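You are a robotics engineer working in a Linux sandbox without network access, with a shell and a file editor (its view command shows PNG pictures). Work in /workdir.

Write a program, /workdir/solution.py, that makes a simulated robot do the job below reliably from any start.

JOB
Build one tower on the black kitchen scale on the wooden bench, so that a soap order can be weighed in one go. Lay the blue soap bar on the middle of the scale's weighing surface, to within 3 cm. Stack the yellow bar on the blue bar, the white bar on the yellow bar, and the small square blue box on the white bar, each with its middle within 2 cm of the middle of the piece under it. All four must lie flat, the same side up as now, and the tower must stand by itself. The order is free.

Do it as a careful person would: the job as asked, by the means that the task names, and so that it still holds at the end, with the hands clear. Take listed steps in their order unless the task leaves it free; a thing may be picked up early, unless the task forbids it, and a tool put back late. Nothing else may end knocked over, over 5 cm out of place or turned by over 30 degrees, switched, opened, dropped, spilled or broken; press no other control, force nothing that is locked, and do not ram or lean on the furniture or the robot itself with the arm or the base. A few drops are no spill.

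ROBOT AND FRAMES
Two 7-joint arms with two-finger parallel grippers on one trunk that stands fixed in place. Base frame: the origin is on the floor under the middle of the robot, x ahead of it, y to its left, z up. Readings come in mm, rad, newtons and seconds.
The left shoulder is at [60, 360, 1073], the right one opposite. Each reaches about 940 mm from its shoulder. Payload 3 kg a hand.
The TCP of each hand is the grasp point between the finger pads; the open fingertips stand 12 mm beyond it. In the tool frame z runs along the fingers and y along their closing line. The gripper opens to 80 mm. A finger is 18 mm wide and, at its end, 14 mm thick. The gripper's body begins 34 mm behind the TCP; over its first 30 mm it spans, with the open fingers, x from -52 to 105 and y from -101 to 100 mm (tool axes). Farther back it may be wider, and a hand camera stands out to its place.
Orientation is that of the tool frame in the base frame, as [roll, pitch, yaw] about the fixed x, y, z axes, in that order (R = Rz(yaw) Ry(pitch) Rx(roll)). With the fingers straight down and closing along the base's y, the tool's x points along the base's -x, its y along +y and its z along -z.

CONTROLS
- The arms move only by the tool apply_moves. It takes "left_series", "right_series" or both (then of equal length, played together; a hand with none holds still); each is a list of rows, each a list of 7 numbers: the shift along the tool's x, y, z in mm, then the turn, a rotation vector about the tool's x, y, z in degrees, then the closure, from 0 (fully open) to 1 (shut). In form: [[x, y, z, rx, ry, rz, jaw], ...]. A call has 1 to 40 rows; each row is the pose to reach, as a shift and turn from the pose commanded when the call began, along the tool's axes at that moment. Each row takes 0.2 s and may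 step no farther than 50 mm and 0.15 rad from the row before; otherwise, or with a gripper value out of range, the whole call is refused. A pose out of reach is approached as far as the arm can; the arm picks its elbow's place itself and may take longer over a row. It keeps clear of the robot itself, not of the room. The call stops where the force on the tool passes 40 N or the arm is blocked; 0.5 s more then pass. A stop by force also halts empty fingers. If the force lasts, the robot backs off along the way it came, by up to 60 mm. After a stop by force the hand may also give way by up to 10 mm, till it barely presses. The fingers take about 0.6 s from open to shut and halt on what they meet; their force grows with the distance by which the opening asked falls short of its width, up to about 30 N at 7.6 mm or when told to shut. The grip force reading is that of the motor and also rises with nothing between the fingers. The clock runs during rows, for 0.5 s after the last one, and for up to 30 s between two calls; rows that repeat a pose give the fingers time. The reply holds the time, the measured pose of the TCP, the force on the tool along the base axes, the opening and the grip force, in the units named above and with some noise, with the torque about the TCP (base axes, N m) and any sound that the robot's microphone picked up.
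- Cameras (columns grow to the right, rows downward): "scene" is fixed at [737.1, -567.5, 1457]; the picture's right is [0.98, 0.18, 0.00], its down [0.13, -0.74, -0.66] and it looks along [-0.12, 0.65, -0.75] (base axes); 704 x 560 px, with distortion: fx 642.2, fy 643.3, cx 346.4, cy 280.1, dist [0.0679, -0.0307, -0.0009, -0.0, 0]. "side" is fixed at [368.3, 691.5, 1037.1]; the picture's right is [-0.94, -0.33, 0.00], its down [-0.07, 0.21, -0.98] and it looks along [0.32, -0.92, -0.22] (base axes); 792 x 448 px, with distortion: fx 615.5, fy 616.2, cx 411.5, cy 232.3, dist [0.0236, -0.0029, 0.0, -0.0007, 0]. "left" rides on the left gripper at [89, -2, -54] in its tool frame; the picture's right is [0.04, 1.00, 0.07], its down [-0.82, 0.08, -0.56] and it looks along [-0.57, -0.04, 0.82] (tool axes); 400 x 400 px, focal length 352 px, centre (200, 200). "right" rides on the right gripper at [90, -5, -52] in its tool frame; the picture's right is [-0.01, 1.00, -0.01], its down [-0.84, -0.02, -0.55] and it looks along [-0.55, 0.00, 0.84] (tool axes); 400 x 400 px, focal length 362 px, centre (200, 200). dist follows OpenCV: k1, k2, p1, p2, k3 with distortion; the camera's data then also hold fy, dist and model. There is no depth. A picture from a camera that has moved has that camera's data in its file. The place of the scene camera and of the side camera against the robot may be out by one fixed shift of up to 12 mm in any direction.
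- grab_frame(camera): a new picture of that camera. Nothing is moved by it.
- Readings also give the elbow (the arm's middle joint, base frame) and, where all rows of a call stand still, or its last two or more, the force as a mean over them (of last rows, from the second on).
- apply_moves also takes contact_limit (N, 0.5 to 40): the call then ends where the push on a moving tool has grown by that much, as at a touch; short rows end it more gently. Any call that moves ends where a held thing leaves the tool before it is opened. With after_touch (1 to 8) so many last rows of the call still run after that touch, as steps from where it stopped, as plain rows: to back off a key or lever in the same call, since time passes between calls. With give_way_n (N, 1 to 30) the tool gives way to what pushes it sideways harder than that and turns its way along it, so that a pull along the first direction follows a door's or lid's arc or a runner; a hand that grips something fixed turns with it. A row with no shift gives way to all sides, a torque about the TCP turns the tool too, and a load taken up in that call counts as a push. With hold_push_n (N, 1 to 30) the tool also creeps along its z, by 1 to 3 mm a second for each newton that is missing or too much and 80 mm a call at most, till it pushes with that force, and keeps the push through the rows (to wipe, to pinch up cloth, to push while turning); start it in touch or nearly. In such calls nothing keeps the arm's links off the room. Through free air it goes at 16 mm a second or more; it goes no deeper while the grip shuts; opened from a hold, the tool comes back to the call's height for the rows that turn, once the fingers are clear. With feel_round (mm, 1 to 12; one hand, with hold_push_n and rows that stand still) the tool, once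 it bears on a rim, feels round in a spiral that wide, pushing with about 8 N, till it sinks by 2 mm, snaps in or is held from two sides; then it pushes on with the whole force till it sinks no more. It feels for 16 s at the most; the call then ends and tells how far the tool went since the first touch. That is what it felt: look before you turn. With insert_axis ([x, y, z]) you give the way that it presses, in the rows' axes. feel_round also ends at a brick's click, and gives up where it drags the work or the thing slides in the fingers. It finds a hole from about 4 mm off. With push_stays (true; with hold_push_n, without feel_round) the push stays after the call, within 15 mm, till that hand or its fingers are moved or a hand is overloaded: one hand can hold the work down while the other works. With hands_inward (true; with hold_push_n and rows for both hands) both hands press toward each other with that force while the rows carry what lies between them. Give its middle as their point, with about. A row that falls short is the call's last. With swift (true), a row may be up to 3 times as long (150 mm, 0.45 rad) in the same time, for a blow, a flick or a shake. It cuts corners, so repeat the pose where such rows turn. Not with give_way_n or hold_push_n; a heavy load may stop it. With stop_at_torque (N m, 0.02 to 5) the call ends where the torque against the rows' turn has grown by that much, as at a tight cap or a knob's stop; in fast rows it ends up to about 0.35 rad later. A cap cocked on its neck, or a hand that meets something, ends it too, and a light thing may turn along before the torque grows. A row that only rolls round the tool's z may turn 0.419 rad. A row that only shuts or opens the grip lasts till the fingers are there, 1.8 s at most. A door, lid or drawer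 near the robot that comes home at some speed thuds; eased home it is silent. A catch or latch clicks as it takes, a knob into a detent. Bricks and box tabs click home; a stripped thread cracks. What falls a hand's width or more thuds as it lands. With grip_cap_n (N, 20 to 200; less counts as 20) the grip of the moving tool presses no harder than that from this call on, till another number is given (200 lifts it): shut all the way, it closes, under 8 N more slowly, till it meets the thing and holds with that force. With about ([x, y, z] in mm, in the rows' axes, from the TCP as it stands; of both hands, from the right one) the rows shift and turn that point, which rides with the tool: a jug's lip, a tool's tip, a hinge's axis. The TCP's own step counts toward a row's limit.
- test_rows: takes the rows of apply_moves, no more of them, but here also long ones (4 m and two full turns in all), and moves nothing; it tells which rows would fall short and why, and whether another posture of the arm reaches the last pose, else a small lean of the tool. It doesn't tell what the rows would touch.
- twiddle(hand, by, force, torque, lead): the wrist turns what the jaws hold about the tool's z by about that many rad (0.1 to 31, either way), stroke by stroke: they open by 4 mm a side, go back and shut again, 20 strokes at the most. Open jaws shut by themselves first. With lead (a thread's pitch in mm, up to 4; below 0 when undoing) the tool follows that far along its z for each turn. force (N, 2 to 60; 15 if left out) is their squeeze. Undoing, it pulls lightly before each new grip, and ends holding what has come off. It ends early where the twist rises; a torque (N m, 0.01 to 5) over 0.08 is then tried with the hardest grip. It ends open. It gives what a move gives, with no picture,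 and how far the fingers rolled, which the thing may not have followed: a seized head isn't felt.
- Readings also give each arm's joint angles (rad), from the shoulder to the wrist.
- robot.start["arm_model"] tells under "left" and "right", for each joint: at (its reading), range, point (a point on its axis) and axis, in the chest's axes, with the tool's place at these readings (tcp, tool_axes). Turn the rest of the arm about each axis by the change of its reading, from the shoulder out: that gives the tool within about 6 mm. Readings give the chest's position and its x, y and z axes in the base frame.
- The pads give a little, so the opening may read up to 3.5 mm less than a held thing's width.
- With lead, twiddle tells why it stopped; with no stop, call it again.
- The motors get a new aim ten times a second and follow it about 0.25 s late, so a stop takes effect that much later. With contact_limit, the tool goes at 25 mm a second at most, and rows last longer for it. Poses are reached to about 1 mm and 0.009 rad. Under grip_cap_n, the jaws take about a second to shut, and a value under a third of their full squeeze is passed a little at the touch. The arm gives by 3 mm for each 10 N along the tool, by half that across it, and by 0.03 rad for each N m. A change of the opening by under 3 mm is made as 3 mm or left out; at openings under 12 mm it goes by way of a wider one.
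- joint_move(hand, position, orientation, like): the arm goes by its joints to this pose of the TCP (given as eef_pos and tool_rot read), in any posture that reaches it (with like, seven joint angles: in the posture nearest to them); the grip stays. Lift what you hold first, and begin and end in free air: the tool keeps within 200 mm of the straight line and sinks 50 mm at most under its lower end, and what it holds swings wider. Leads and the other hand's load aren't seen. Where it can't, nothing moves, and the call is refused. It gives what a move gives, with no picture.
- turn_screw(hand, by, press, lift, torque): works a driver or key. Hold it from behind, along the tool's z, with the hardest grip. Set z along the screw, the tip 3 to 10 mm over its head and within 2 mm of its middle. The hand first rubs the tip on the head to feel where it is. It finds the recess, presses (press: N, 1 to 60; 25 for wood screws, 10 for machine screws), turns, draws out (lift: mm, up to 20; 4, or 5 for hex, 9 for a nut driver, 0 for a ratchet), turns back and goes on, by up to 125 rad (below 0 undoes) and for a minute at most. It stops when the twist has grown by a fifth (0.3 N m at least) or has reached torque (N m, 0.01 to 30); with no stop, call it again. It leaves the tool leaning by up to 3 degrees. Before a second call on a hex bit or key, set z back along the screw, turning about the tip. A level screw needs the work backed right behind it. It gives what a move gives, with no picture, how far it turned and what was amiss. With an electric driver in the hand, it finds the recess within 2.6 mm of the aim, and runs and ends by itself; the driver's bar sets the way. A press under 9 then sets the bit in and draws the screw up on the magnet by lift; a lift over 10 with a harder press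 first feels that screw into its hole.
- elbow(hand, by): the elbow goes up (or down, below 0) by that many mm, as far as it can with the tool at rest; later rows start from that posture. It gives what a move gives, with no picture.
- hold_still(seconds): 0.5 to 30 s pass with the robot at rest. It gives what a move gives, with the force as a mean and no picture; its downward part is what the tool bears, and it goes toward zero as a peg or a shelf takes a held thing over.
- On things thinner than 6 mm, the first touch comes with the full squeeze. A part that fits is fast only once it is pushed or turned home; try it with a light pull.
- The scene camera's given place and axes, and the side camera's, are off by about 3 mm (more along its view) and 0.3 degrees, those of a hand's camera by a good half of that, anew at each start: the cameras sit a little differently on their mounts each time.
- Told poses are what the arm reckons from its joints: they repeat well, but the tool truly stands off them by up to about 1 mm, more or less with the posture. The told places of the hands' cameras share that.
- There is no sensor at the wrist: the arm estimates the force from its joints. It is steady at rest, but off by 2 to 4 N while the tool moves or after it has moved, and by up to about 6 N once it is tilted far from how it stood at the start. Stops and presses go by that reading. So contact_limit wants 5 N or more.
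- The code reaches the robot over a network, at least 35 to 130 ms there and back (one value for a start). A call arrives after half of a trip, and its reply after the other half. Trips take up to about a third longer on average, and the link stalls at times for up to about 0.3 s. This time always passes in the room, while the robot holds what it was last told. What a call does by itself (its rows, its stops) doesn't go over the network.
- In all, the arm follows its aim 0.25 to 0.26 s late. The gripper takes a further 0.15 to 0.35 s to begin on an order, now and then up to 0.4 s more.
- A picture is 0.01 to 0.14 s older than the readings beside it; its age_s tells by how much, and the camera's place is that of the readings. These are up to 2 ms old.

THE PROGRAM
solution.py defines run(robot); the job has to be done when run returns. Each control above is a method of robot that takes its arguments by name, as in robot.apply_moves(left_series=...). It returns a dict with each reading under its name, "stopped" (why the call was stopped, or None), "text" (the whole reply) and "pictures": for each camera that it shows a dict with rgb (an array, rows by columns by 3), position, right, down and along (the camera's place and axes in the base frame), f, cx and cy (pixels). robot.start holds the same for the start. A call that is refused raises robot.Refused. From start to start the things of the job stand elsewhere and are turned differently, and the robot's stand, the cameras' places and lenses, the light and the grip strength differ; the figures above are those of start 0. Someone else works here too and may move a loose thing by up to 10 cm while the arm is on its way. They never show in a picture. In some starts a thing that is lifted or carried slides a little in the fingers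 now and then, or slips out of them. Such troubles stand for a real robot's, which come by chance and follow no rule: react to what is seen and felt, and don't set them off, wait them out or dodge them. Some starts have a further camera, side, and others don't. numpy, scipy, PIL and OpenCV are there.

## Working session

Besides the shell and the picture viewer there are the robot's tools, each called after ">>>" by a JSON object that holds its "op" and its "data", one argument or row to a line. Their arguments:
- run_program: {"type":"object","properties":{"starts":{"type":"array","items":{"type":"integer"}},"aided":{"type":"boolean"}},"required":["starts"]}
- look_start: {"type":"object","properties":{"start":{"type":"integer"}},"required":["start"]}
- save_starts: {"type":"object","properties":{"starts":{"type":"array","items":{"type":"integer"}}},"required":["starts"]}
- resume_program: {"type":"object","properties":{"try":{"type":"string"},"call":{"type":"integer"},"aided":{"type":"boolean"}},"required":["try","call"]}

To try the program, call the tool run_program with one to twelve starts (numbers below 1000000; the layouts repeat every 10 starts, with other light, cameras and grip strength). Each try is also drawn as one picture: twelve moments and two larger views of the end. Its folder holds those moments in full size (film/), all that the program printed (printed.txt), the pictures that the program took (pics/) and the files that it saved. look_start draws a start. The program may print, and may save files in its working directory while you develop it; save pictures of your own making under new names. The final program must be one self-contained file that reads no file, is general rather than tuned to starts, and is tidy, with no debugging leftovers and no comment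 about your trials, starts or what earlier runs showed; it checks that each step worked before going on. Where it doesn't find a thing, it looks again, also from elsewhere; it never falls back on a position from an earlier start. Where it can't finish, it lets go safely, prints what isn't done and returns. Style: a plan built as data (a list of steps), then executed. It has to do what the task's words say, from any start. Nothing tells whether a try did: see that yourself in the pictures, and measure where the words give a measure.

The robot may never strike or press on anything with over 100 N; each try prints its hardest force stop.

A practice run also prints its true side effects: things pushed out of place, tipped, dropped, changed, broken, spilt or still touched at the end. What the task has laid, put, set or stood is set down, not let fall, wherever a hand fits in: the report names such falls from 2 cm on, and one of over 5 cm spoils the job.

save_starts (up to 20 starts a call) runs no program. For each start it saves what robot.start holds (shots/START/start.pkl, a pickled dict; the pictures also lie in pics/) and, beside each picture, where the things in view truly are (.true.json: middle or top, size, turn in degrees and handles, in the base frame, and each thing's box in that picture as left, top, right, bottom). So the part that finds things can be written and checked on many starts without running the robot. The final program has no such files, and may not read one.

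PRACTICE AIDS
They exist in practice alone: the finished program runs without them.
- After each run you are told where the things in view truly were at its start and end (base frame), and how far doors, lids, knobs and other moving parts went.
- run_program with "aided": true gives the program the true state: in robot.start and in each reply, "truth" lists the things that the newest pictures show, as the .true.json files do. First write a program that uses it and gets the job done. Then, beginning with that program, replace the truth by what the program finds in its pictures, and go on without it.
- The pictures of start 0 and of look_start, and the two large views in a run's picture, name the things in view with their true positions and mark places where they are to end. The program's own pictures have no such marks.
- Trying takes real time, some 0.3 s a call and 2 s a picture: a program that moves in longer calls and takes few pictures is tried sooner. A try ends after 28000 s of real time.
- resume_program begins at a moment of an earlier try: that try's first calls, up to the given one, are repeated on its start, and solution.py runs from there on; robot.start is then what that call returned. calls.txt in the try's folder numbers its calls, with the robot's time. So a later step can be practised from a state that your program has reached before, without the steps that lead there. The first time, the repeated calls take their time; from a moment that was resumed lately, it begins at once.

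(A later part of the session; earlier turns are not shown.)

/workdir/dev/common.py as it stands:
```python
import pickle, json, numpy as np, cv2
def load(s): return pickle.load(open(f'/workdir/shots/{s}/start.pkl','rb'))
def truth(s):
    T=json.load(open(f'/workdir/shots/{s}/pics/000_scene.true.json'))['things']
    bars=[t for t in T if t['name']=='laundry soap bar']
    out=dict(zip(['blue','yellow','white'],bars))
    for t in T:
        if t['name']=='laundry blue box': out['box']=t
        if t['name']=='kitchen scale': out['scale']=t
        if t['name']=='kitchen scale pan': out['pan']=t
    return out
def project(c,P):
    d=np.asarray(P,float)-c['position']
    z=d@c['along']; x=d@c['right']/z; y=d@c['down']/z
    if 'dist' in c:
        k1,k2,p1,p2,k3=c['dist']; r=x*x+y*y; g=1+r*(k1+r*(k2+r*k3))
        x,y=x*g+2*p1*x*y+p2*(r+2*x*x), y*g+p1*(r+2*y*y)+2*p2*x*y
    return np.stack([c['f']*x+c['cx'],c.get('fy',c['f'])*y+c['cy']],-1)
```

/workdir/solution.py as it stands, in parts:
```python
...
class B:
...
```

>>> {"op": "run_program", "data": {
  "starts": [2,3,4,5,6,7,8,9,10,12,14,18],
  "aided": true
}}

```text
start 2: the program ran to its end; ended at 104 s after 85 calls; force stops 0; side effects: none; picture: runs/005_start2/film.png
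truly, at the start (base frame, mm): laundry soap bar middle [603.0, -227.0, 761.0], turned -178.0 degrees; kitchen scale pan top [774.0, -71.0, 761.0], turned -88.0 degrees; laundry soap bar middle [712.0, 121.0, 761.0], turned -178.0 degrees; laundry soap bar middle [871.0, -220.0, 761.0], turned -148.0 degrees; laundry blue box middle [606.0, 194.0, 753.0], turned -154.0 degrees; kitchen scale tare button middle [671.0, -129.0, 762.0], slid to -0.0 (shut 0.0, open 2.0); kitchen scale middle [756.0, -71.0, 752.0], turned -88.0 degrees
truly, at the end (base frame, mm): laundry soap bar middle [773.0, -72.0, 779.0], turned 180.0 degrees; kitchen scale pan top [774.0, -71.0, 761.0], turned -88.0 degrees; laundry soap bar middle [774.0, -72.0, 815.0], turned 180.0 degrees; laundry soap bar middle [774.0, -72.0, 851.0], turned 179.0 degrees; laundry blue box middle [775.0, -72.0, 879.0], turned -180.0 degrees; kitchen scale tare button middle [671.0, -129.0, 762.0], slid to -0.0 (shut 0.0, open 2.0)
truly, parts that move: kitchen scale tare button slides from 0 (shut) to 2 (open) mm: -0 at the start, -0 to -0 on the way, -0 at the end

start 3: the program ran to its end; ended at 106 s after 85 calls; force stops 0; side effects: packet broken; picture: runs/005_start3/film.png
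truly, at the start (base frame, mm): laundry soap bar middle [654.0, -164.0, 769.0], turned -176.0 degrees; kitchen scale pan top [810.0, 8.0, 769.0], turned -86.0 degrees; laundry soap bar middle [660.0, 177.0, 769.0], turned -176.0 degrees; laundry soap bar middle [864.0, -151.0, 769.0], turned -146.0 degrees; laundry blue box middle [582.0, 329.0, 761.0], turned 123.0 degrees; kitchen scale tare button middle [711.0, -55.0, 770.0], slid to -0.0 (shut 0.0, open 2.0); kitchen scale middle [792.0, 6.0, 760.0], turned -86.0 degrees
truly, at the end (base frame, mm): laundry soap bar middle [811.0, 7.0, 787.0], turned -180.0 degrees; kitchen scale pan top [810.0, 8.0, 769.0], turned -86.0 degrees; laundry soap bar middle [811.0, 7.0, 823.0], turned 180.0 degrees; laundry soap bar middle [812.0, 7.0, 859.0], turned -180.0 degrees; laundry blue box middle [811.0, 8.0, 887.0], turned 90.0 degrees
truly, parts that move: kitchen scale tare button slides from 0 (shut) to 2 (open) mm: -0 at the start, -0 to -0 on the way, -0 at the end

start 4: the program ran to its end; ended at 109 s after 89 calls; force stops 0; side effects: none; picture: runs/005_start4/film.png
truly, at the start (base frame, mm): laundry soap bar middle [709.0, -332.0, 770.0], turned 176.0 degrees; kitchen scale pan top [795.0, -139.0, 770.0], turned -94.0 degrees; laundry soap bar middle [659.0, 40.0, 770.0], turned 176.0 degrees; laundry soap bar middle [850.0, -297.0, 770.0], turned -154.0 degrees; laundry blue box middle [606.0, 123.0, 762.0], turned 174.0 degrees; kitchen scale tare button middle [687.0, -187.0, 771.0], slid to -0.0 (shut 0.0, open 2.0); kitchen scale middle [777.0, -138.0, 761.0], turned -94.0 degrees
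truly, at the end (base frame, mm): laundry soap bar middle [796.0, -139.0, 788.0], turned -180.0 degrees; kitchen scale pan top [795.0, -139.0, 770.0], turned -94.0 degrees; laundry soap bar middle [795.0, -138.0, 824.0], turned 180.0 degrees; laundry soap bar middle [795.0, -139.0, 860.0], turned -180.0 degrees; laundry blue box middle [794.0, -138.0, 888.0], turned -180.0 degrees; kitchen scale tare button middle [687.0, -187.0, 771.0], slid to -0.0 (shut 0.0, open 2.0)
truly, parts that move: kitchen scale tare button slides from 0 (shut) to 2 (open) mm: -0 at the start, -0 to -0 on the way, -0 at the end

start 5: the program ran to its end; ended at 108 s after 85 calls; force stops 0; side effects: none; picture: runs/005_start5/film.png
truly, at the start (base frame, mm): laundry soap bar middle [683.0, -255.0, 768.0], turned -179.0 degrees; kitchen scale pan top [800.0, -46.0, 768.0], turned -89.0 degrees; laundry soap bar middle [685.0, 147.0, 768.0], turned -179.0 degrees; laundry soap bar middle [848.0, -238.0, 768.0], turned -149.0 degrees; laundry blue box middle [668.0, 236.0, 760.0], turned 78.0 degrees; kitchen scale tare button middle [697.0, -102.0, 769.0], slid to -0.0 (shut 0.0, open 2.0); kitchen scale middle [782.0, -46.0, 759.0], turned -89.0 degrees
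truly, at the end (base frame, mm): laundry soap bar middle [801.0, -46.0, 786.0], turned 180.0 degrees; kitchen scale pan top [800.0, -46.0, 768.0], turned -89.0 degrees; laundry soap bar middle [802.0, -47.0, 822.0], turned 180.0 degrees; laundry soap bar middle [802.0, -47.0, 858.0], turned 179.0 degrees; laundry blue box middle [801.0, -47.0, 886.0], turned 90.0 degrees
truly, parts that move: kitchen scale tare button slides from 0 (shut) to 2 (open) mm: -0 at the start, -0 to -0 on the way, -0 at the end

start 6: the program crashed; ended at 96 s after 79 calls; force stops 0; side effects: packet is still touched; picture: runs/005_start6/film.png
truly, at the start (base frame, mm): laundry soap bar middle [631.0, -278.0, 762.0], turned 177.0 degrees; kitchen scale pan top [761.0, -86.0, 762.0], turned -93.0 degrees; laundry soap bar middle [598.0, 84.0, 762.0], turned 177.0 degrees; laundry soap bar middle [811.0, -276.0, 762.0], turned -153.0 degrees; laundry blue box middle [581.0, 193.0, 754.0], turned -45.0 degrees; kitchen scale tare button middle [654.0, -135.0, 763.0], slid to -0.0 (shut 0.0, open 2.0); kitchen scale middle [743.0, -85.0, 753.0], turned -93.0 degrees
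truly, at the end (base frame, mm): laundry soap bar middle [760.0, -86.0, 780.0], turned 180.0 degrees; kitchen scale pan top [761.0, -86.0, 762.0], turned -93.0 degrees; laundry soap bar middle [760.0, -86.0, 816.0], turned -180.0 degrees; laundry soap bar middle [760.0, -85.0, 852.0], turned -180.0 degrees; laundry blue box middle [725.0, -33.0, 905.0], turned -9.0 degrees; kitchen scale middle [743.0, -85.0, 753.0], turned -93.0 degrees; kitchen scale tare button middle [654.0, -135.0, 763.0], slid to -0.0 (shut 0.0, open 2.0)
truly, parts that move: kitchen scale tare button slides from 0 (shut) to 2 (open) mm: -0 at the start, -0 to -0 on the way, -0 at the end
Traceback (most recent call last):
  File "solution.py", line 37, in run
    with open('out.txt','w') as f, contextlib.redirect_stdout(f): run2(robot)
                                                                  ~~~~^^^^^^^
  File "solution.py", line 96, in run2
    r=b.go(h,top()+[-d[0],-d[1],off-6],step=3,contact_limit=6,tag='set'); look([h],name+' set',(name,h))
  File "solution.py", line 24, in go
    r=s.r.apply_moves(**{h+'_series':s.rows(h,p,yaw,tilt,jaw,step)},**k)
Refused: row 1 steps farther than a row can; nothing moved

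start 7: the program ran to its end; ended at 101 s after 85 calls; force stops 0; side effects: none; picture: runs/005_start7/film.png
truly, at the start (base frame, mm): laundry soap bar middle [569.0, -178.0, 773.0], turned -179.0 degrees; kitchen scale pan top [760.0, -26.0, 773.0], turned -89.0 degrees; laundry soap bar middle [619.0, 151.0, 773.0], turned -179.0 degrees; laundry soap bar middle [825.0, -217.0, 773.0], turned -149.0 degrees; laundry blue box middle [647.0, 233.0, 765.0], turned 93.0 degrees; kitchen scale tare button middle [658.0, -83.0, 774.0], slid to -0.0 (shut 0.0, open 2.0); kitchen scale middle [742.0, -26.0, 764.0], turned -89.0 degrees
truly, at the end (base frame, mm): laundry soap bar middle [760.0, -26.0, 791.0], turned -180.0 degrees; kitchen scale pan top [760.0, -26.0, 773.0], turned -89.0 degrees; laundry soap bar middle [759.0, -27.0, 827.0], turned -180.0 degrees; laundry soap bar middle [760.0, -27.0, 863.0], turned -180.0 degrees; laundry blue box middle [761.0, -27.0, 891.0], turned 90.0 degrees; kitchen scale tare button middle [658.0, -83.0, 774.0], slid to -0.0 (shut 0.0, open 2.0)
truly, parts that move: kitchen scale tare button slides from 0 (shut) to 2 (open) mm: -0 at the start, -0 to -0 on the way, -0 at the end; laundry light switch turns from -8 (shut) to 8 (open) degrees: 8 at the start, 8 to 8 on the way, 8 at the end

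start 8: the program ran to its end; ended at 110 s after 85 calls; force stops 0; side effects: none; picture: runs/005_start8/film.png
truly, at the start (base frame, mm): laundry soap bar middle [768.0, -198.0, 759.0], turned -177.0 degrees; kitchen scale pan top [791.0, 20.0, 759.0], turned -87.0 degrees; laundry soap bar middle [644.0, 193.0, 759.0], turned -177.0 degrees; laundry soap bar middle [886.0, -151.0, 759.0], turned -147.0 degrees; laundry blue box middle [574.0, 290.0, 751.0], turned -91.0 degrees; kitchen scale tare button middle [690.0, -40.0, 760.0], slid to -0.0 (shut 0.0, open 2.0); kitchen scale middle [773.0, 20.0, 750.0], turned -87.0 degrees
truly, at the end (base frame, mm): laundry soap bar middle [792.0, 20.0, 777.0], turned 180.0 degrees; kitchen scale pan top [791.0, 20.0, 759.0], turned -87.0 degrees; laundry soap bar middle [793.0, 21.0, 813.0], turned -180.0 degrees; laundry soap bar middle [794.0, 21.0, 849.0], turned -180.0 degrees; laundry blue box middle [794.0, 22.0, 877.0], turned -90.0 degrees
truly, parts that move: kitchen scale tare button slides from 0 (shut) to 2 (open) mm: -0 at the start, -0 to -0 on the way, -0 at the end

start 9: the program ran to its end; ended at 137 s after 115 calls; force stops 0; side effects: none; picture: runs/005_start9/film.png
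truly, at the start (base frame, mm): laundry soap bar middle [572.0, -152.0, 773.0], turned -179.0 degrees; kitchen scale pan top [761.0, -22.0, 773.0], turned -89.0 degrees; laundry soap bar middle [640.0, 156.0, 773.0], turned -179.0 degrees; laundry soap bar middle [828.0, -178.0, 773.0], turned -149.0 degrees; laundry blue box middle [561.0, 278.0, 765.0], turned 144.0 degrees; kitchen scale tare button middle [658.0, -79.0, 774.0], slid to -0.0 (shut 0.0, open 2.0); kitchen scale middle [743.0, -22.0, 764.0], turned -89.0 degrees
truly, at the end (base frame, mm): laundry soap bar middle [763.0, -22.0, 791.0], turned -180.0 degrees; kitchen scale pan top [761.0, -22.0, 773.0], turned -89.0 degrees; laundry soap bar middle [764.0, -23.0, 827.0], turned -179.0 degrees; laundry soap bar middle [764.0, -24.0, 863.0], turned -180.0 degrees; laundry blue box middle [753.0, -7.0, 891.0], turned -180.0 degrees; kitchen scale tare button middle [658.0, -79.0, 774.0], slid to -0.0 (shut 0.0, open 2.0)
truly, parts that move: kitchen scale tare button slides from 0 (shut) to 2 (open) mm: -0 at the start, -0 to -0 on the way, -0 at the end

start 10: the program ran to its end; ended at 104 s after 85 calls; force stops 0; side effects: none; picture: runs/005_start10/film.png
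truly, at the start (base frame, mm): laundry soap bar middle [729.0, -247.0, 768.0], turned -176.0 degrees; kitchen scale pan top [808.0, -29.0, 768.0], turned -86.0 degrees; laundry soap bar middle [629.0, 121.0, 768.0], turned -176.0 degrees; laundry soap bar middle [853.0, -227.0, 768.0], turned -146.0 degrees; laundry blue box middle [641.0, 218.0, 760.0], turned -149.0 degrees; kitchen scale tare button middle [708.0, -91.0, 769.0], slid to -0.0 (shut 0.0, open 2.0)
truly, at the end (base frame, mm): laundry soap bar middle [809.0, -30.0, 786.0], turned 180.0 degrees; kitchen scale pan top [808.0, -29.0, 768.0], turned -86.0 degrees; laundry soap bar middle [807.0, -30.0, 822.0], turned 180.0 degrees; laundry soap bar middle [808.0, -31.0, 858.0], turned 180.0 degrees; laundry blue box middle [808.0, -30.0, 886.0], turned 180.0 degrees
truly, parts that move: kitchen scale tare button slides from 0 (shut) to 2 (open) mm: -0 at the start, -0 to -0 on the way, -0 at the end; laundry light switch turns from -8 (shut) to 8 (open) degrees: 8 at the start, 8 to 8 on the way, 8 at the end

start 12: the program ran to its end; ended at 107 s after 89 calls; force stops 0; side effects: none; picture: runs/005_start12/film.png
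truly, at the start (base frame, mm): laundry soap bar middle [603.0, -227.0, 761.0], turned -178.0 degrees; kitchen scale pan top [774.0, -71.0, 761.0], turned -88.0 degrees; laundry soap bar middle [711.0, 121.0, 761.0], turned -178.0 degrees; laundry soap bar middle [871.0, -220.0, 761.0], turned -148.0 degrees; laundry blue box middle [606.0, 194.0, 753.0], turned -154.0 degrees; kitchen scale tare button middle [671.0, -128.0, 762.0], slid to -0.0 (shut 0.0, open 2.0); kitchen scale middle [756.0, -71.0, 752.0], turned -88.0 degrees
truly, at the end (base frame, mm): laundry soap bar middle [775.0, -71.0, 779.0], turned 179.0 degrees; kitchen scale pan top [774.0, -71.0, 761.0], turned -88.0 degrees; laundry soap bar middle [776.0, -71.0, 815.0], turned 180.0 degrees; laundry soap bar middle [776.0, -70.0, 851.0], turned 179.0 degrees; laundry blue box middle [777.0, -70.0, 879.0], turned 180.0 degrees; kitchen scale tare button middle [671.0, -128.0, 762.0], slid to -0.0 (shut 0.0, open 2.0)
truly, parts that move: kitchen scale tare button slides from 0 (shut) to 2 (open) mm: -0 at the start, -0 to -0 on the way, -0 at the end

start 14: the program ran to its end; ended at 107 s after 85 calls; force stops 0; side effects: none; picture: runs/005_start14/film.png
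truly, at the start (base frame, mm): laundry soap bar middle [709.0, -332.0, 770.0], turned 176.0 degrees; kitchen scale pan top [795.0, -139.0, 770.0], turned -94.0 degrees; laundry soap bar middle [659.0, 40.0, 770.0], turned 176.0 degrees; laundry soap bar middle [850.0, -297.0, 770.0], turned -154.0 degrees; laundry blue box middle [606.0, 123.0, 762.0], turned 174.0 degrees; kitchen scale tare button middle [687.0, -187.0, 771.0], slid to -0.0 (shut 0.0, open 2.0); kitchen scale middle [777.0, -138.0, 761.0], turned -94.0 degrees
truly, at the end (base frame, mm): laundry soap bar middle [794.0, -138.0, 788.0], turned -180.0 degrees; kitchen scale pan top [795.0, -139.0, 770.0], turned -94.0 degrees; laundry soap bar middle [794.0, -137.0, 824.0], turned -180.0 degrees; laundry soap bar middle [795.0, -135.0, 860.0], turned 180.0 degrees; laundry blue box middle [793.0, -136.0, 888.0], turned -180.0 degrees; kitchen scale tare button middle [687.0, -187.0, 771.0], slid to -0.0 (shut 0.0, open 2.0)
truly, parts that move: kitchen scale tare button slides from 0 (shut) to 2 (open) mm: -0 at the start, -0 to -0 on the way, -0 at the end

start 18: the program crashed; ended at 55 s after 41 calls; force stops 0; side effects: none; picture: runs/005_start18/film.png
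truly, at the start (base frame, mm): laundry soap bar middle [768.0, -198.0, 759.0], turned -177.0 degrees; kitchen scale pan top [791.0, 21.0, 759.0], turned -87.0 degrees; laundry soap bar middle [644.0, 194.0, 759.0], turned -177.0 degrees; laundry soap bar middle [886.0, -151.0, 759.0], turned -147.0 degrees; laundry blue box middle [574.0, 290.0, 751.0], turned -91.0 degrees; kitchen scale tare button middle [690.0, -39.0, 760.0], slid to -0.0 (shut 0.0, open 2.0); kitchen scale middle [773.0, 20.0, 750.0], turned -87.0 degrees
truly, at the end (base frame, mm): laundry soap bar middle [791.0, 21.0, 777.0], turned 180.0 degrees; kitchen scale pan top [791.0, 21.0, 759.0], turned -87.0 degrees; laundry soap bar middle [659.0, 176.0, 759.0], turned -178.0 degrees; laundry soap bar middle [886.0, -151.0, 759.0], turned -147.0 degrees; laundry blue box middle [574.0, 290.0, 751.0], turned -91.0 degrees; kitchen scale middle [773.0, 20.0, 750.0], turned -87.0 degrees; kitchen scale tare button middle [690.0, -39.0, 760.0], slid to -0.0 (shut 0.0, open 2.0)
truly, parts that move: kitchen scale tare button slides from 0 (shut) to 2 (open) mm: -0 at the start, -0 to -0 on the way, -0 at the end
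Traceback (most recent call last):
  File "solution.py", line 37, in run
    with open('out.txt','w') as f, contextlib.redirect_stdout(f): run2(robot)
                                                                  ~~~~^^^^^^^
  File "solution.py", line 74, in run2
    b.go(h,g-z*170,yaw,-tilt,jaw=0,tag='high'); look([h],name+' high')
    ~~~~^^^^^^^^^^^^^^^^^^^^^^^^^^^^^^^^^^^^^^
  File "solution.py", line 24, in go
    r=s.r.apply_moves(**{h+'_series':s.rows(h,p,yaw,tilt,jaw,step)},**k)
Refused: row 1 steps farther than a row can; nothing moved
```

```bash
cd /workdir; for d in runs/005_*; do echo == $d; python3 - $d <<'E'
import sys,re
first={}
for l in open(sys.argv[1]+'/out.txt'):
    m=re.match(r'\s+held (\w+) (\w+) \S+ \[(.*)\] tilt (\d+)',l)
    if m:
        v=[float(x) for x in m[3].split()]
        ref=[-1.7,0,3.5] if m[1]!='box' else [-2.7,0,7.5]
        if max(abs(a-b) for a,b in zip(v,ref))>2.6 or int(m[4])>2: print(l.strip())
    elif l.startswith('LOST'): print(l[:150].replace('the commanded pose is now the measured one',''))
    elif ' grip ' in l or l.startswith('lift'): pass
    else: print(l.strip()[:170])
E
done
```

```text
== runs/005_start10
== runs/005_start12
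MOVED box at box low 85.0 [606.0, 194.0, 753.0] -154.0 -> [605.0, 146.0, 753.0] -153.0 0
MOVED box at box low 86.1 [605.0, 146.0, 753.0] -153.0 -> [605.0, 122.0, 753.0] -155.0 0
== runs/005_start14
== runs/005_start18
over left t 50.3 err [-1.053e+02  1.239e+02  1.000e-01] [0.  0.1 2.5] stop stopped in row 3 (left hand): the held thing left the tool; the commanded pose is now the measu
LOST yellow stopped in row 3 (left hand): the held thing left the tool;  [685.7, 144.9, 842.1] 0.0 ['chest a
MOVED yellow at yellow lost 50.3 [643.0, 195.0, 839.0] -177.0 -> [659.0, 176.0, 759.0] -178.0 0
park left t 54.4 err [ 219.1 -153.3  -81. ] [  0.2 -25.7   0.1] stop None F [-0.2, 0.9, -0.4] gap 80.1 0.1 q [0.827, 0.56, -0.604, 1.695, -2.862, -0.559, 0.161] [] 1.5
{'name': 'laundry soap bar', 'centre': [659.0, 176.0, 759.0], 'size': [100.0, 55.0, 36.0], 'yaw': -178.0, 'tilt': 0, 'foot_top_z': [741.0, 777.0]}
== runs/005_start2
== runs/005_start3
== runs/005_start4
MOVED blue at blue low 16.5 [709.0, -332.0, 770.0] 176.0 -> [648.0, -363.0, 770.0] 176.0 0
MOVED blue at blue low 17.7 [648.0, -363.0, 770.0] 176.0 -> [626.0, -375.0, 770.0] 176.0 0
== runs/005_start5
== runs/005_start6
over left t 95.0 err [-33.5  52.1   0.1] [-0.1 -0.3 -8.6] stop None F [-1.2, -0.1, 0.8] gap 42.9 36.5 q [2.854, -1.463, -1.641, 1.421, -1.752, 1.323, -2.119] [] 6.9
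over2 left t 96.0 err [-35.2  51.8   5.4] [-0.2 -0.3 -8.7] stop None F [-1.2, 0.0, 0.8] gap 42.9 36.8 q [2.854, -1.463, -1.641, 1.421, -1.751, 1.323, -2.121] [] 1.5
== runs/005_start7
== runs/005_start8
== runs/005_start9
LOST yellow stopped in row 4 (left hand): the held thing left the tool;  [639.9, 156.1, 853.1] 0.0 ['chest a
{'name': 'laundry soap bar', 'centre': [641.0, 156.0, 773.0], 'size': [100.0, 55.0, 36.0], 'yaw': -179.0, 'tilt': 0, 'foot_top_z': [755.0, 791.0]}
MOVED yellow at yellow low 54.1 [641.0, 156.0, 773.0] -179.0 -> [706.0, 127.0, 773.0] -179.0 0
MOVED yellow at yellow low 55.3 [706.0, 127.0, 773.0] -179.0 -> [718.0, 121.0, 773.0] -180.0 0
LOST white stopped in row 4 (right hand): the held thing left the tool;  [828.4, -178.7, 846.4] 0.0 ['chest 
{'name': 'laundry soap bar', 'centre': [829.0, -179.0, 773.0], 'size': [100.0, 55.0, 36.0], 'yaw': -149.0, 'tilt': 0, 'foot_top_z': [755.0, 791.0]}
over left t 128.5 err [-12.   16.6  -1.2] [ 0.3  0.2 -2.1] stop None F [-1.0, -0.3, -2.1] gap 43.3 32.3 q [2.861, -1.47, -1.613, 1.346, -1.765, 1.381, -2.086] [] 8.6
over2 left t 129.5 err [-12.5  15.7   4.3] [ 0.2  0.2 -2.2] stop None F [-0.9, -0.1, -2.1] gap 43.3 32.1 q [2.861, -1.468, -1.613, 1.347, -1.763, 1.379, -2.087] [] 1.7
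set left t 130.5 err [-11.7  16.   29.4] [-0.1  0.  -1. ] stop None F [-1.2, 1.4, -0.1] gap 43.3 31.5 q [2.861, -1.511, -1.569, 1.347, -1.819, 1.414, -2.07] [] 2.3
```

```bash
cd /workdir/dev; cat >> common.py <<'E'
import glob
def corners(t,shrink=0):
    s=np.array(t['size'])/2-shrink; a=np.radians(t['yaw']); R=np.array([[np.cos(a),-np.sin(a),0],[np.sin(a),np.cos(a),0],[0,0,1]])
    return np.array([[i,j,k] for i in(-1,1) for j in(-1,1) for k in(-1,1)])*s@R.T+t['centre']
def dataset(pattern=('002','004','005'),starts=True):
    out=[]
    if starts:
      for p in sorted(glob.glob('/workdir/shots/*'),key=lambda p:int(p.split('/')[-1])):
        s=int(p.split('/')[-1]); d=load(s); t=truth(s)
        if 'scale' not in t: t['scale']=dict(centre=[t['pan']['top'][0]-18*np.cos(np.radians(t['pan']['yaw']+90)),t['pan']['top'][1]-18*np.sin(np.radians(t['pan']['yaw']+90)),t['pan']['top'][2]-9],size=[170,220,18],yaw=t['pan']['yaw'],foot_top_z=[t['pan']['top'][2]-18,t['pan']['top'][2]])
        for c in d['pictures']: out.append(dict(run=f's{s}',tag='start',cam=c,pic=d['pictures'][c],W=t,state=d))
    for p in sorted(glob.glob('/workdir/runs/*/log.pkl')):
        if p.split('/')[-2][:3] not in pattern: continue
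        for tag,c,r in pickle.load(open(p,'rb')):
            if 'all' not in r: continue
            t=r['all']
            if 'scale' not in t: t['scale']=dict(centre=[t['pan']['top'][0]-18*np.cos(np.radians(t['pan']['yaw']+90)),t['pan']['top'][1]-18*np.sin(np.radians(t['pan']['yaw']+90)),t['pan']['top'][2]-9],size=[170,220,18],yaw=t['pan']['yaw'],foot_top_z=[t['pan']['top'][2]-18,t['pan']['top'][2]])
            out.append(dict(run=p.split('/')[-2],tag=tag,cam=c,pic=r['pictures'][c],W=t,state=r['state']))
    return out
def tmask(pic,t,shrink=0):
    m=np.zeros(pic['rgb'].shape[:2],np.uint8); C=corners(t,shrink)
    if ((C-pic['position'])@pic['along']).min()<5: return m>0
    cv2.fillConvexPoly(m,cv2.convexHull(project(pic,C).astype(np.int32)),1); return m>0
E
cat > stats.py <<'E'
from common import *
import matplotlib; matplotlib.use('Agg'); import matplotlib.pyplot as plt
E
python3 -c "import matplotlib" ; python3 -c "import sklearn"; python3 -c "import cv2,scipy,numpy;print(cv2.__version__,scipy.__version__,numpy.__version__)"
cat > stats.py <<'E'
from common import *
D=dataset()
rows={k:[] for k in ['blue','yellow','white','box','scale','bench']}
for d in D:
    pic=d['pic']; ok=(d['cam']=='scene' and d['tag'] in('park',)) or d['tag'].endswith(('high','low')) or (d['cam']=='scene' and d['tag']=='start')
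    if not ok: continue
    hsv=cv2.cvtColor(cv2.GaussianBlur(pic['rgb'],(0,0),1).astype(np.float32)/255,cv2.COLOR_RGB2HSV); hsv[...,0]=(hsv[...,0]+60)%360-60
    W=d['W']; allm=np.zeros(hsv.shape[:2],bool)
    for n in rows:
        if n!='bench': allm|=tmask(pic,W[n],-14)
    sc=W['scale']; bench=tmask(pic,dict(centre=[*sc['centre'][:2],sc['foot_top_z'][0]],size=[700,380,0],yaw=sc['yaw']))&~allm
    if d['cam']!='scene': bench[300:]=False
    for n in rows:
        if d['cam']!='scene' and n not in('bench',d['tag'].split()[0]): continue
        m=bench if n=='bench' else tmask(pic,W[n],7)
        if m.sum()<50: continue
        q=np.percentile(hsv[m],[5,50,95],axis=0); b=np.percentile(hsv[bench],[5,50,95],axis=0) if bench.sum()>50 else q*np.nan
        rows[n].append((q,b,d['cam']=='scene'))
np.set_printoptions(precision=2,suppress=True)
for n,v in rows.items():
  for sc in (True,False):
    Q=np.array([q for q,b,s in v if s==sc]); B=np.array([b for q,b,s in v if s==sc])
    if not len(Q): continue
    print(n,'scene' if sc else 'hand',len(Q))
    for i,ch in enumerate('HSV'): print('   ',ch,'p5 min',Q[:,0,i].min().round(2),'med range',np.percentile(Q[:,1,i],[0,50,100]),'p95 max',Q[:,2,i].max().round(2),'| vs bench',np.nanpercentile((Q[:,1,i]-B[:,1,i]) if i==0 else Q[:,1,i]/B[:,1,i],[0,50,100]))
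E
python3 stats.py
```

```text
4.12.0 1.16.1 2.3.5
blue scene 33
    H p5 min 18.89 med range [199.58 208.   217.78] p95 max 220.8 | vs bench [164.13 177.52 192.81]
    S p5 min 0.09 med range [0.42 0.66 0.77] p95 max 0.8 | vs bench [0.62 0.97 1.48]
    V p5 min 0.07 med range [0.13 0.48 0.8 ] p95 max 0.82 | vs bench [0.24 0.82 1.35]
blue hand 28
    H p5 min 202.76 med range [204.75 209.64 217.09] p95 max 219.72 | vs bench [171.58 180.18 195.34]
    S p5 min 0.46 med range [0.53 0.68 0.76] p95 max 0.78 | vs bench [0.74 1.   1.39]
    V p5 min 0.21 med range [0.22 0.38 0.75] p95 max 0.78 | vs bench [0.39 0.78 1.41]
yellow scene 33
    H p5 min 23.83 med range [31.71 43.46 50.37] p95 max 51.2 | vs bench [ 2.94 15.3  25.93]
    S p5 min 0.66 med range [0.73 0.91 1.  ] p95 max 1.0 | vs bench [1.07 1.35 1.85]
    V p5 min 0.13 med range [0.36 0.74 1.  ] p95 max 1.0 | vs bench [0.65 1.34 1.87]
yellow hand 33
    H p5 min 30.0 med range [31.24 40.92 53.16] p95 max 54.6 | vs bench [ 3.54 11.62 27.2 ]
    S p5 min 0.43 med range [0.78 0.92 1.  ] p95 max 1.0 | vs bench [1.06 1.31 1.74]
    V p5 min 0.1 med range [0.38 0.63 0.86] p95 max 0.89 | vs bench [0.73 1.34 1.85]
white scene 33
    H p5 min 22.1 med range [26.67 42.27 69.  ] p95 max 80.0 | vs bench [-5.46 12.82 45.87]
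    S p5 min 0.04 med range [0.1  0.22 0.47] p95 max 0.65 | vs bench [0.16 0.33 0.69]
    V p5 min 0.21 med range [0.38 0.75 1.  ] p95 max 1.0 | vs bench [0.69 1.33 1.89]
white hand 26
    H p5 min 22.22 med range [23.57 36.   53.48] p95 max 56.09 | vs bench [ 1.24  8.61 18.7 ]
    S p5 min 0.16 med range [0.19 0.37 0.45] p95 max 0.47 | vs bench [0.35 0.56 0.63]
    V p5 min 0.36 med range [0.36 0.56 0.82] p95 max 0.84 | vs bench [0.96 1.26 1.52]
box scene 33
    H p5 min -60.0 med range [  0.   217.5  238.18] p95 max 286.2 | vs bench [-28.8  187.7  210.26]
    S p5 min 0.02 med range [0.07 0.25 0.36] p95 max 0.77 | vs bench [0.09 0.35 0.54]
    V p5 min 0.11 med range [0.27 0.47 0.83] p95 max 0.94 | vs bench [0.47 0.78 1.2 ]
box hand 26
    H p5 min -32.0 med range [ 42.06 220.81 231.89] p95 max 277.5 | vs bench [ 21.64 190.01 205.96]
    S p5 min 0.09 med range [0.19 0.37 0.53] p95 max 0.97 | vs bench [0.27 0.54 0.83]
    V p5 min 0.13 med range [0.37 0.54 0.67] p95 max 0.87 | vs bench [0.86 1.1  1.51]
scale scene 33
    H p5 min -24.0 med range [ 0. 30. 60.] p95 max 120.0 | vs bench [-28.8    3.23  33.43]
    S p5 min 0.04 med range [0.08 0.18 0.3 ] p95 max 0.5 | vs bench [0.13 0.28 0.44]
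    V p5 min 0.07 med range [0.08 0.1  0.15] p95 max 0.41 | vs bench [0.14 0.19 0.27]
bench scene 33
    H p5 min 19.18 med range [21.1  27.91 37.3 ] p95 max 44.26 | vs bench [0. 0. 0.]
    S p5 min 0.43 med range [0.48 0.65 0.77] p95 max 0.83 | vs bench [1. 1. 1.]
    V p5 min 0.25 med range [0.39 0.56 0.76] p95 max 0.87 | vs bench [1. 1. 1.]
bench hand 113
    H p5 min 17.42 med range [18.91 29.33 37.71] p95 max 42.86 | vs bench [0. 0. 0.]
    S p5 min 0.2 med range [0.54 0.66 0.81] p95 max 0.85 | vs bench [1. 1. 1.]
    V p5 min 0.11 med range [0.24 0.49 0.67] p95 max 0.82 | vs bench [1. 1. 1.]Traceback (most recent call last):
  File "<string>", line 1, in <module>
    import matplotlib
ModuleNotFoundError: No module named 'matplotlib'
Traceback (most recent call last):
  File "<string>", line 1, in <module>
    import sklearn
ModuleNotFoundError: No module named 'sklearn'
```

```bash
cd /workdir/dev; cat > kin.py <<'E'
from common import *
from scipy.spatial.transform import Rotation as Rot
np.set_printoptions(precision=2,suppress=True,linewidth=150)
DOWN=np.diag([-1.,1,-1])
def attitude(yaw,tilt): return Rot.from_euler('yz',[-tilt,yaw],degrees=True).as_matrix()@DOWN
class Arm:
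    def __init__(s,m): 
        s.at=np.array(m['at']); s.pt=np.array(m['point'])+[0,0,1073]; s.ax=np.array(m['axis']); s.tcp=np.array(m['tcp'])+[0,0,1073]; s.R=np.array(m['tool_axes']).T; s.rng=np.array(m['range'])
    def fk(s,q):
        R=np.eye(3); t=np.zeros(3); P=[];A=[]
        for i in range(7):
            p=R@s.pt[i]+t; a=R@s.ax[i]; P.append(p);A.append(a)
            M=cv2.Rodrigues(a/np.linalg.norm(a)*(q[i]-s.at[i]))[0]
            R=M@R; t=M@(t-p)+p
        p=R@s.tcp+t; P=np.array(P);A=np.array(A)
        return p,R@s.R,np.vstack([np.cross(A,p-P).T/1000,A.T])
    def ik(s,q,p,R,rest=None,k=0):
        q=q.copy()
        for it in range(8):
            p0,R0,J=s.fk(q); e=np.r_[(p-p0)/1000,cv2.Rodrigues(R@R0.T)[0].ravel()]
            Ji=J.T@np.linalg.inv(J@J.T+1e-5*np.eye(6)); dq=Ji@e
            if rest is not None and it==0: dq+=k*(np.eye(7)-Ji@J)@(rest-q)
            q=np.clip(q+dq,*s.rng.T)
        return q
if __name__=='__main__':
  for run in ['005_start2','005_start6','005_start18']:
    d=load(int(run.split('start')[1])); A={h:Arm(d['arm_model'][h]) for h in('left','right')}
    L=pickle.load(open(f'/workdir/runs/{run}/log.pkl','rb')); prev=None
    for tag,c,r in L:
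        st=r['state']
        if prev is not None:
          for h in A:
            q0=np.array(prev[h+'_joint angles']); q1=np.array(st[h+'_joint angles'])
            if np.abs(q1-q0).max()<.3 or tag.endswith('placed') or (run!='005_start2' and h=='right'): continue
            p0,R0,_=A[h].fk(q0); p1,R1,_=A[h].fk(q1); w=cv2.Rodrigues(R1@R0.T)[0]; q=q0
            for f in np.linspace(0,1,21)[1:]: q=A[h].ik(q,p0+f*(p1-p0),cv2.Rodrigues(w*f)[0]@R0)
            print(run[4:],tag.ljust(12),h[0],q1,'diff',q-q1,'fkerr',np.linalg.norm(p1-st[h+'_eef_pos']).round(1))
        prev=st
E
python3 kin.py
```

```text
start2 blue high    r [ 0.44  0.03 -0.28  2.63 -0.81  0.07 -2.21] diff [ 0.  0. -0.  0.  0. -0. -0.] fkerr 1.1
start2 blue low     r [ 0.65  0.48 -0.55  2.36 -1.13 -0.19 -1.81] diff [ 0.   -0.    0.    0.01  0.05 -0.   -0.05] fkerr 1.3
start2 blue over    r [ 0.24  0.92  0.16  1.5  -0.71  0.4  -2.21] diff [-0.01  0.    0.01 -0.   -0.01  0.    0.01] fkerr 1.0
start2 blue done    r [-0.14 -0.61  0.23  2.78  0.17  0.95 -3.2 ] diff [-0.03 -0.    0.03 -0.    0.02  0.   -0.02] fkerr 0.3
start2 yellow high  l [ 0.8   0.35 -0.44  2.25 -0.62  0.12 -2.09] diff [ 0.02  0.   -0.02  0.    0.02 -0.   -0.02] fkerr 1.3
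start2 yellow low   l [ 0.67  0.68 -0.36  2.01 -0.58  0.01 -2.09] diff [ 0.01  0.   -0.01  0.    0.02 -0.   -0.02] fkerr 0.5
start2 yellow over  l [ 0.64  1.04 -0.12  1.18 -0.4   0.51 -2.22] diff [-0.   -0.    0.   -0.   -0.01  0.    0.  ] fkerr 0.2
start2 yellow done  l [ 0.32 -0.61 -0.23  2.77 -0.16  0.97 -2.92] diff [-0.03  0.    0.03  0.    0.02 -0.   -0.02] fkerr 0.3
start2 white high   r [-0.4   0.72  0.56  1.76 -0.26  0.3  -3.52] diff [ 0.1  -0.04 -0.11  0.01  0.2  -0.01 -0.13] fkerr 1.1
start2 white low    r [-0.31  1.06  0.55  1.44 -0.51  0.31 -3.37] diff [ 0.08 -0.04 -0.1   0.02  0.22 -0.03 -0.13] fkerr 0.5
start2 white over   r [ 0.36  0.75  0.02  1.62 -0.62  0.34 -2.24] diff [-0.01  0.    0.02 -0.   -0.02  0.01  0.01] fkerr 0.4
start2 white done   r [ 0.08 -0.6   0.01  2.79  0.01  0.94 -3.06] diff [-0.02 -0.    0.02 -0.    0.02  0.   -0.01] fkerr 0.6
start2 box high     l [ 0.32  0.12  0.06  2.41 -0.64  0.45 -1.75] diff [-0.  0.  0. -0. -0.  0.  0.] fkerr 0.4
start2 box low      l [ 0.34  0.43 -0.06  2.27 -0.88  0.28 -1.56] diff [ 0.01  0.   -0.01  0.    0.01 -0.   -0.01] fkerr 0.8
start2 box lift     l [ 0.2   0.23  0.1   2.29 -0.64  0.45 -1.83] diff [ 0.01 -0.   -0.01  0.    0.   -0.   -0.  ] fkerr 0.5
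start2 box over     l [ 0.41  1.01  0.29  1.02 -0.55  0.87 -2.31] diff [ 0.01 -0.   -0.01  0.    0.01 -0.   -0.  ] fkerr 0.3
start2 box done     l [-0.06 -0.6   0.15  2.77  0.1   0.96 -3.14] diff [-0.03 -0.    0.04 -0.    0.02  0.   -0.02] fkerr 0.7
start6 yellow high  l [ 0.44  0.13  0.02  2.45 -1.23  0.22 -1.56] diff [ 0.01 -0.   -0.01  0.    0.   -0.   -0.  ] fkerr 0.5
start6 yellow low   l [ 0.46  0.49 -0.05  2.16 -1.6   0.15 -1.22] diff [ 0.  0. -0. -0.  0. -0.  0.] fkerr 0.2
start6 yellow lift  l [ 0.39  0.47  0.    2.14 -1.36  0.17 -1.49] diff [-0.  0.  0. -0. -0.  0.  0.] fkerr 0.2
start6 yellow over  l [ 0.42  1.05  0.26  1.17 -0.86  0.63 -2.  ] diff [ 0. -0. -0.  0.  0. -0. -0.] fkerr 1.2
start6 yellow done  l [-0.11 -0.61  0.2   2.78  0.15  0.96 -3.17] diff [-0.02 -0.    0.02 -0.    0.01  0.   -0.01] fkerr 0.4
start6 box high     l [ 1.89 -0.25 -1.71  2.6  -0.16  0.23 -3.64] diff [-1.15  0.28  1.27 -0.03  0.8   0.07 -0.  ] fkerr 0.3
start6 box low      l [ 2.63 -0.53 -2.53  2.4  -0.86  0.06 -3.08] diff [ 0.16  0.06 -0.09  0.05  0.44 -0.06 -0.35] fkerr 0.6
start6 box down     l [ 2.57 -0.81 -2.48  2.19 -1.41  0.2  -2.68] diff [ 0.29  0.13 -0.29  0.06  0.41 -0.21 -0.26] fkerr 0.4
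start6 box lift     l [ 2.09 -0.64 -1.89  2.36 -0.99  0.45 -2.99] diff [ 0.03  0.05 -0.03  0.01  0.08 -0.04 -0.05] fkerr 0.4
start6 box over     l [ 2.85 -1.46 -1.64  1.42 -1.75  1.32 -2.12] diff [ 0.01  0.32 -0.35  0.01  0.37 -0.28  0.  ] fkerr 0.8
start18 yellow high  l [ 0.63  0.16 -0.41  2.46 -1.22  0.09 -1.65] diff [ 0.  0. -0.  0.  0. -0. -0.] fkerr 0.4
start18 yellow low   l [ 0.72  0.6  -0.58  2.1  -1.65 -0.14 -1.1 ] diff [-0.05 -0.02  0.05  0.01  0.    0.03 -0.02] fkerr 0.9
start18 yellow lift  l [ 0.98  0.84 -0.95  1.88 -1.86 -0.45 -0.68] diff [-0.55 -0.34  0.68  0.27  0.63  0.45 -0.96] fkerr 1.4
start18 yellow lost  l [ 0.95  1.02 -0.93  1.5  -2.12 -0.57 -0.24] diff [ 0.02  0.02 -0.04  0.01  0.06 -0.   -0.04] fkerr 0.5
start18 yellow lost  l [ 0.83  0.56 -0.6   1.7  -2.86 -0.56  0.16] diff [ 0.19  0.09 -0.3   0.04  0.36 -0.02 -0.3 ] fkerr 0.8
```

```bash
cd /workdir/dev; cat > scat.py <<'E'
from common import *
D=dataset()
cols=dict(blue=(255,100,0),yellow=(0,220,255),white=(255,255,255),box=(255,0,255),scale=(120,120,120),bench=(0,80,200))
A=np.zeros((700,700,3),np.uint8);B=A.copy()
rng=np.random.default_rng(0)
for d in D:
    pic=d['pic']; ok=(d['cam']=='scene' and d['tag'] in('park',)) or d['tag'].endswith(('high','low')) or (d['cam']=='scene' and d['tag']=='start' and d['run']!='s1')
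    if not ok: continue
    im=np.log(cv2.GaussianBlur(pic['rgb'],(0,0),1).astype(np.float32)+12)
    F=np.stack([im[...,1]-im[...,0],im[...,2]-im[...,1]],-1)
    W=d['W']; allm=np.zeros(F.shape[:2],bool)
    for n in cols:
        if n!='bench': allm|=tmask(pic,W[n],-14)
    sc=W['scale']; bench=tmask(pic,dict(centre=[*sc['centre'][:2],sc['foot_top_z'][0]],size=[700,380,0],yaw=sc['yaw']))&~allm
    if d['cam']!='scene': bench[300:]=False
    if bench.sum()<50: continue
    ref=np.median(F[bench],0)
    for n in cols:
        if d['cam']!='scene' and n not in('bench',d['tag'].split()[0]): continue
        m=bench if n=='bench' else tmask(pic,W[n],9 if d['cam']=='scene' else 4)
        if m.sum()<50: continue
        P=F[m]; P=P[rng.integers(len(P),size=60)]
        for I,Q in((A,P),(B,P-ref)):
            for u,v in Q: cv2.circle(I,(int(350+u*250),int(300-v*200)),1,cols[n],-1)
for I in(A,B):
    for k in np.arange(-2,2.1,.5):
        cv2.line(I,(int(350+k*250),0),(int(350+k*250),700),(0,90,0)); cv2.line(I,(0,int(300-k*200)),(700,int(300-k*200)),(0,90,0))
        cv2.putText(I,str(k),(int(350+k*250),695),0,.4,(0,255,0)); cv2.putText(I,str(k),(0,int(300-k*200)),0,.4,(0,255,0))
cv2.imwrite('z.png',np.hstack([A,B]))
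E
python3 scat.py
```

```text
(no output)
```

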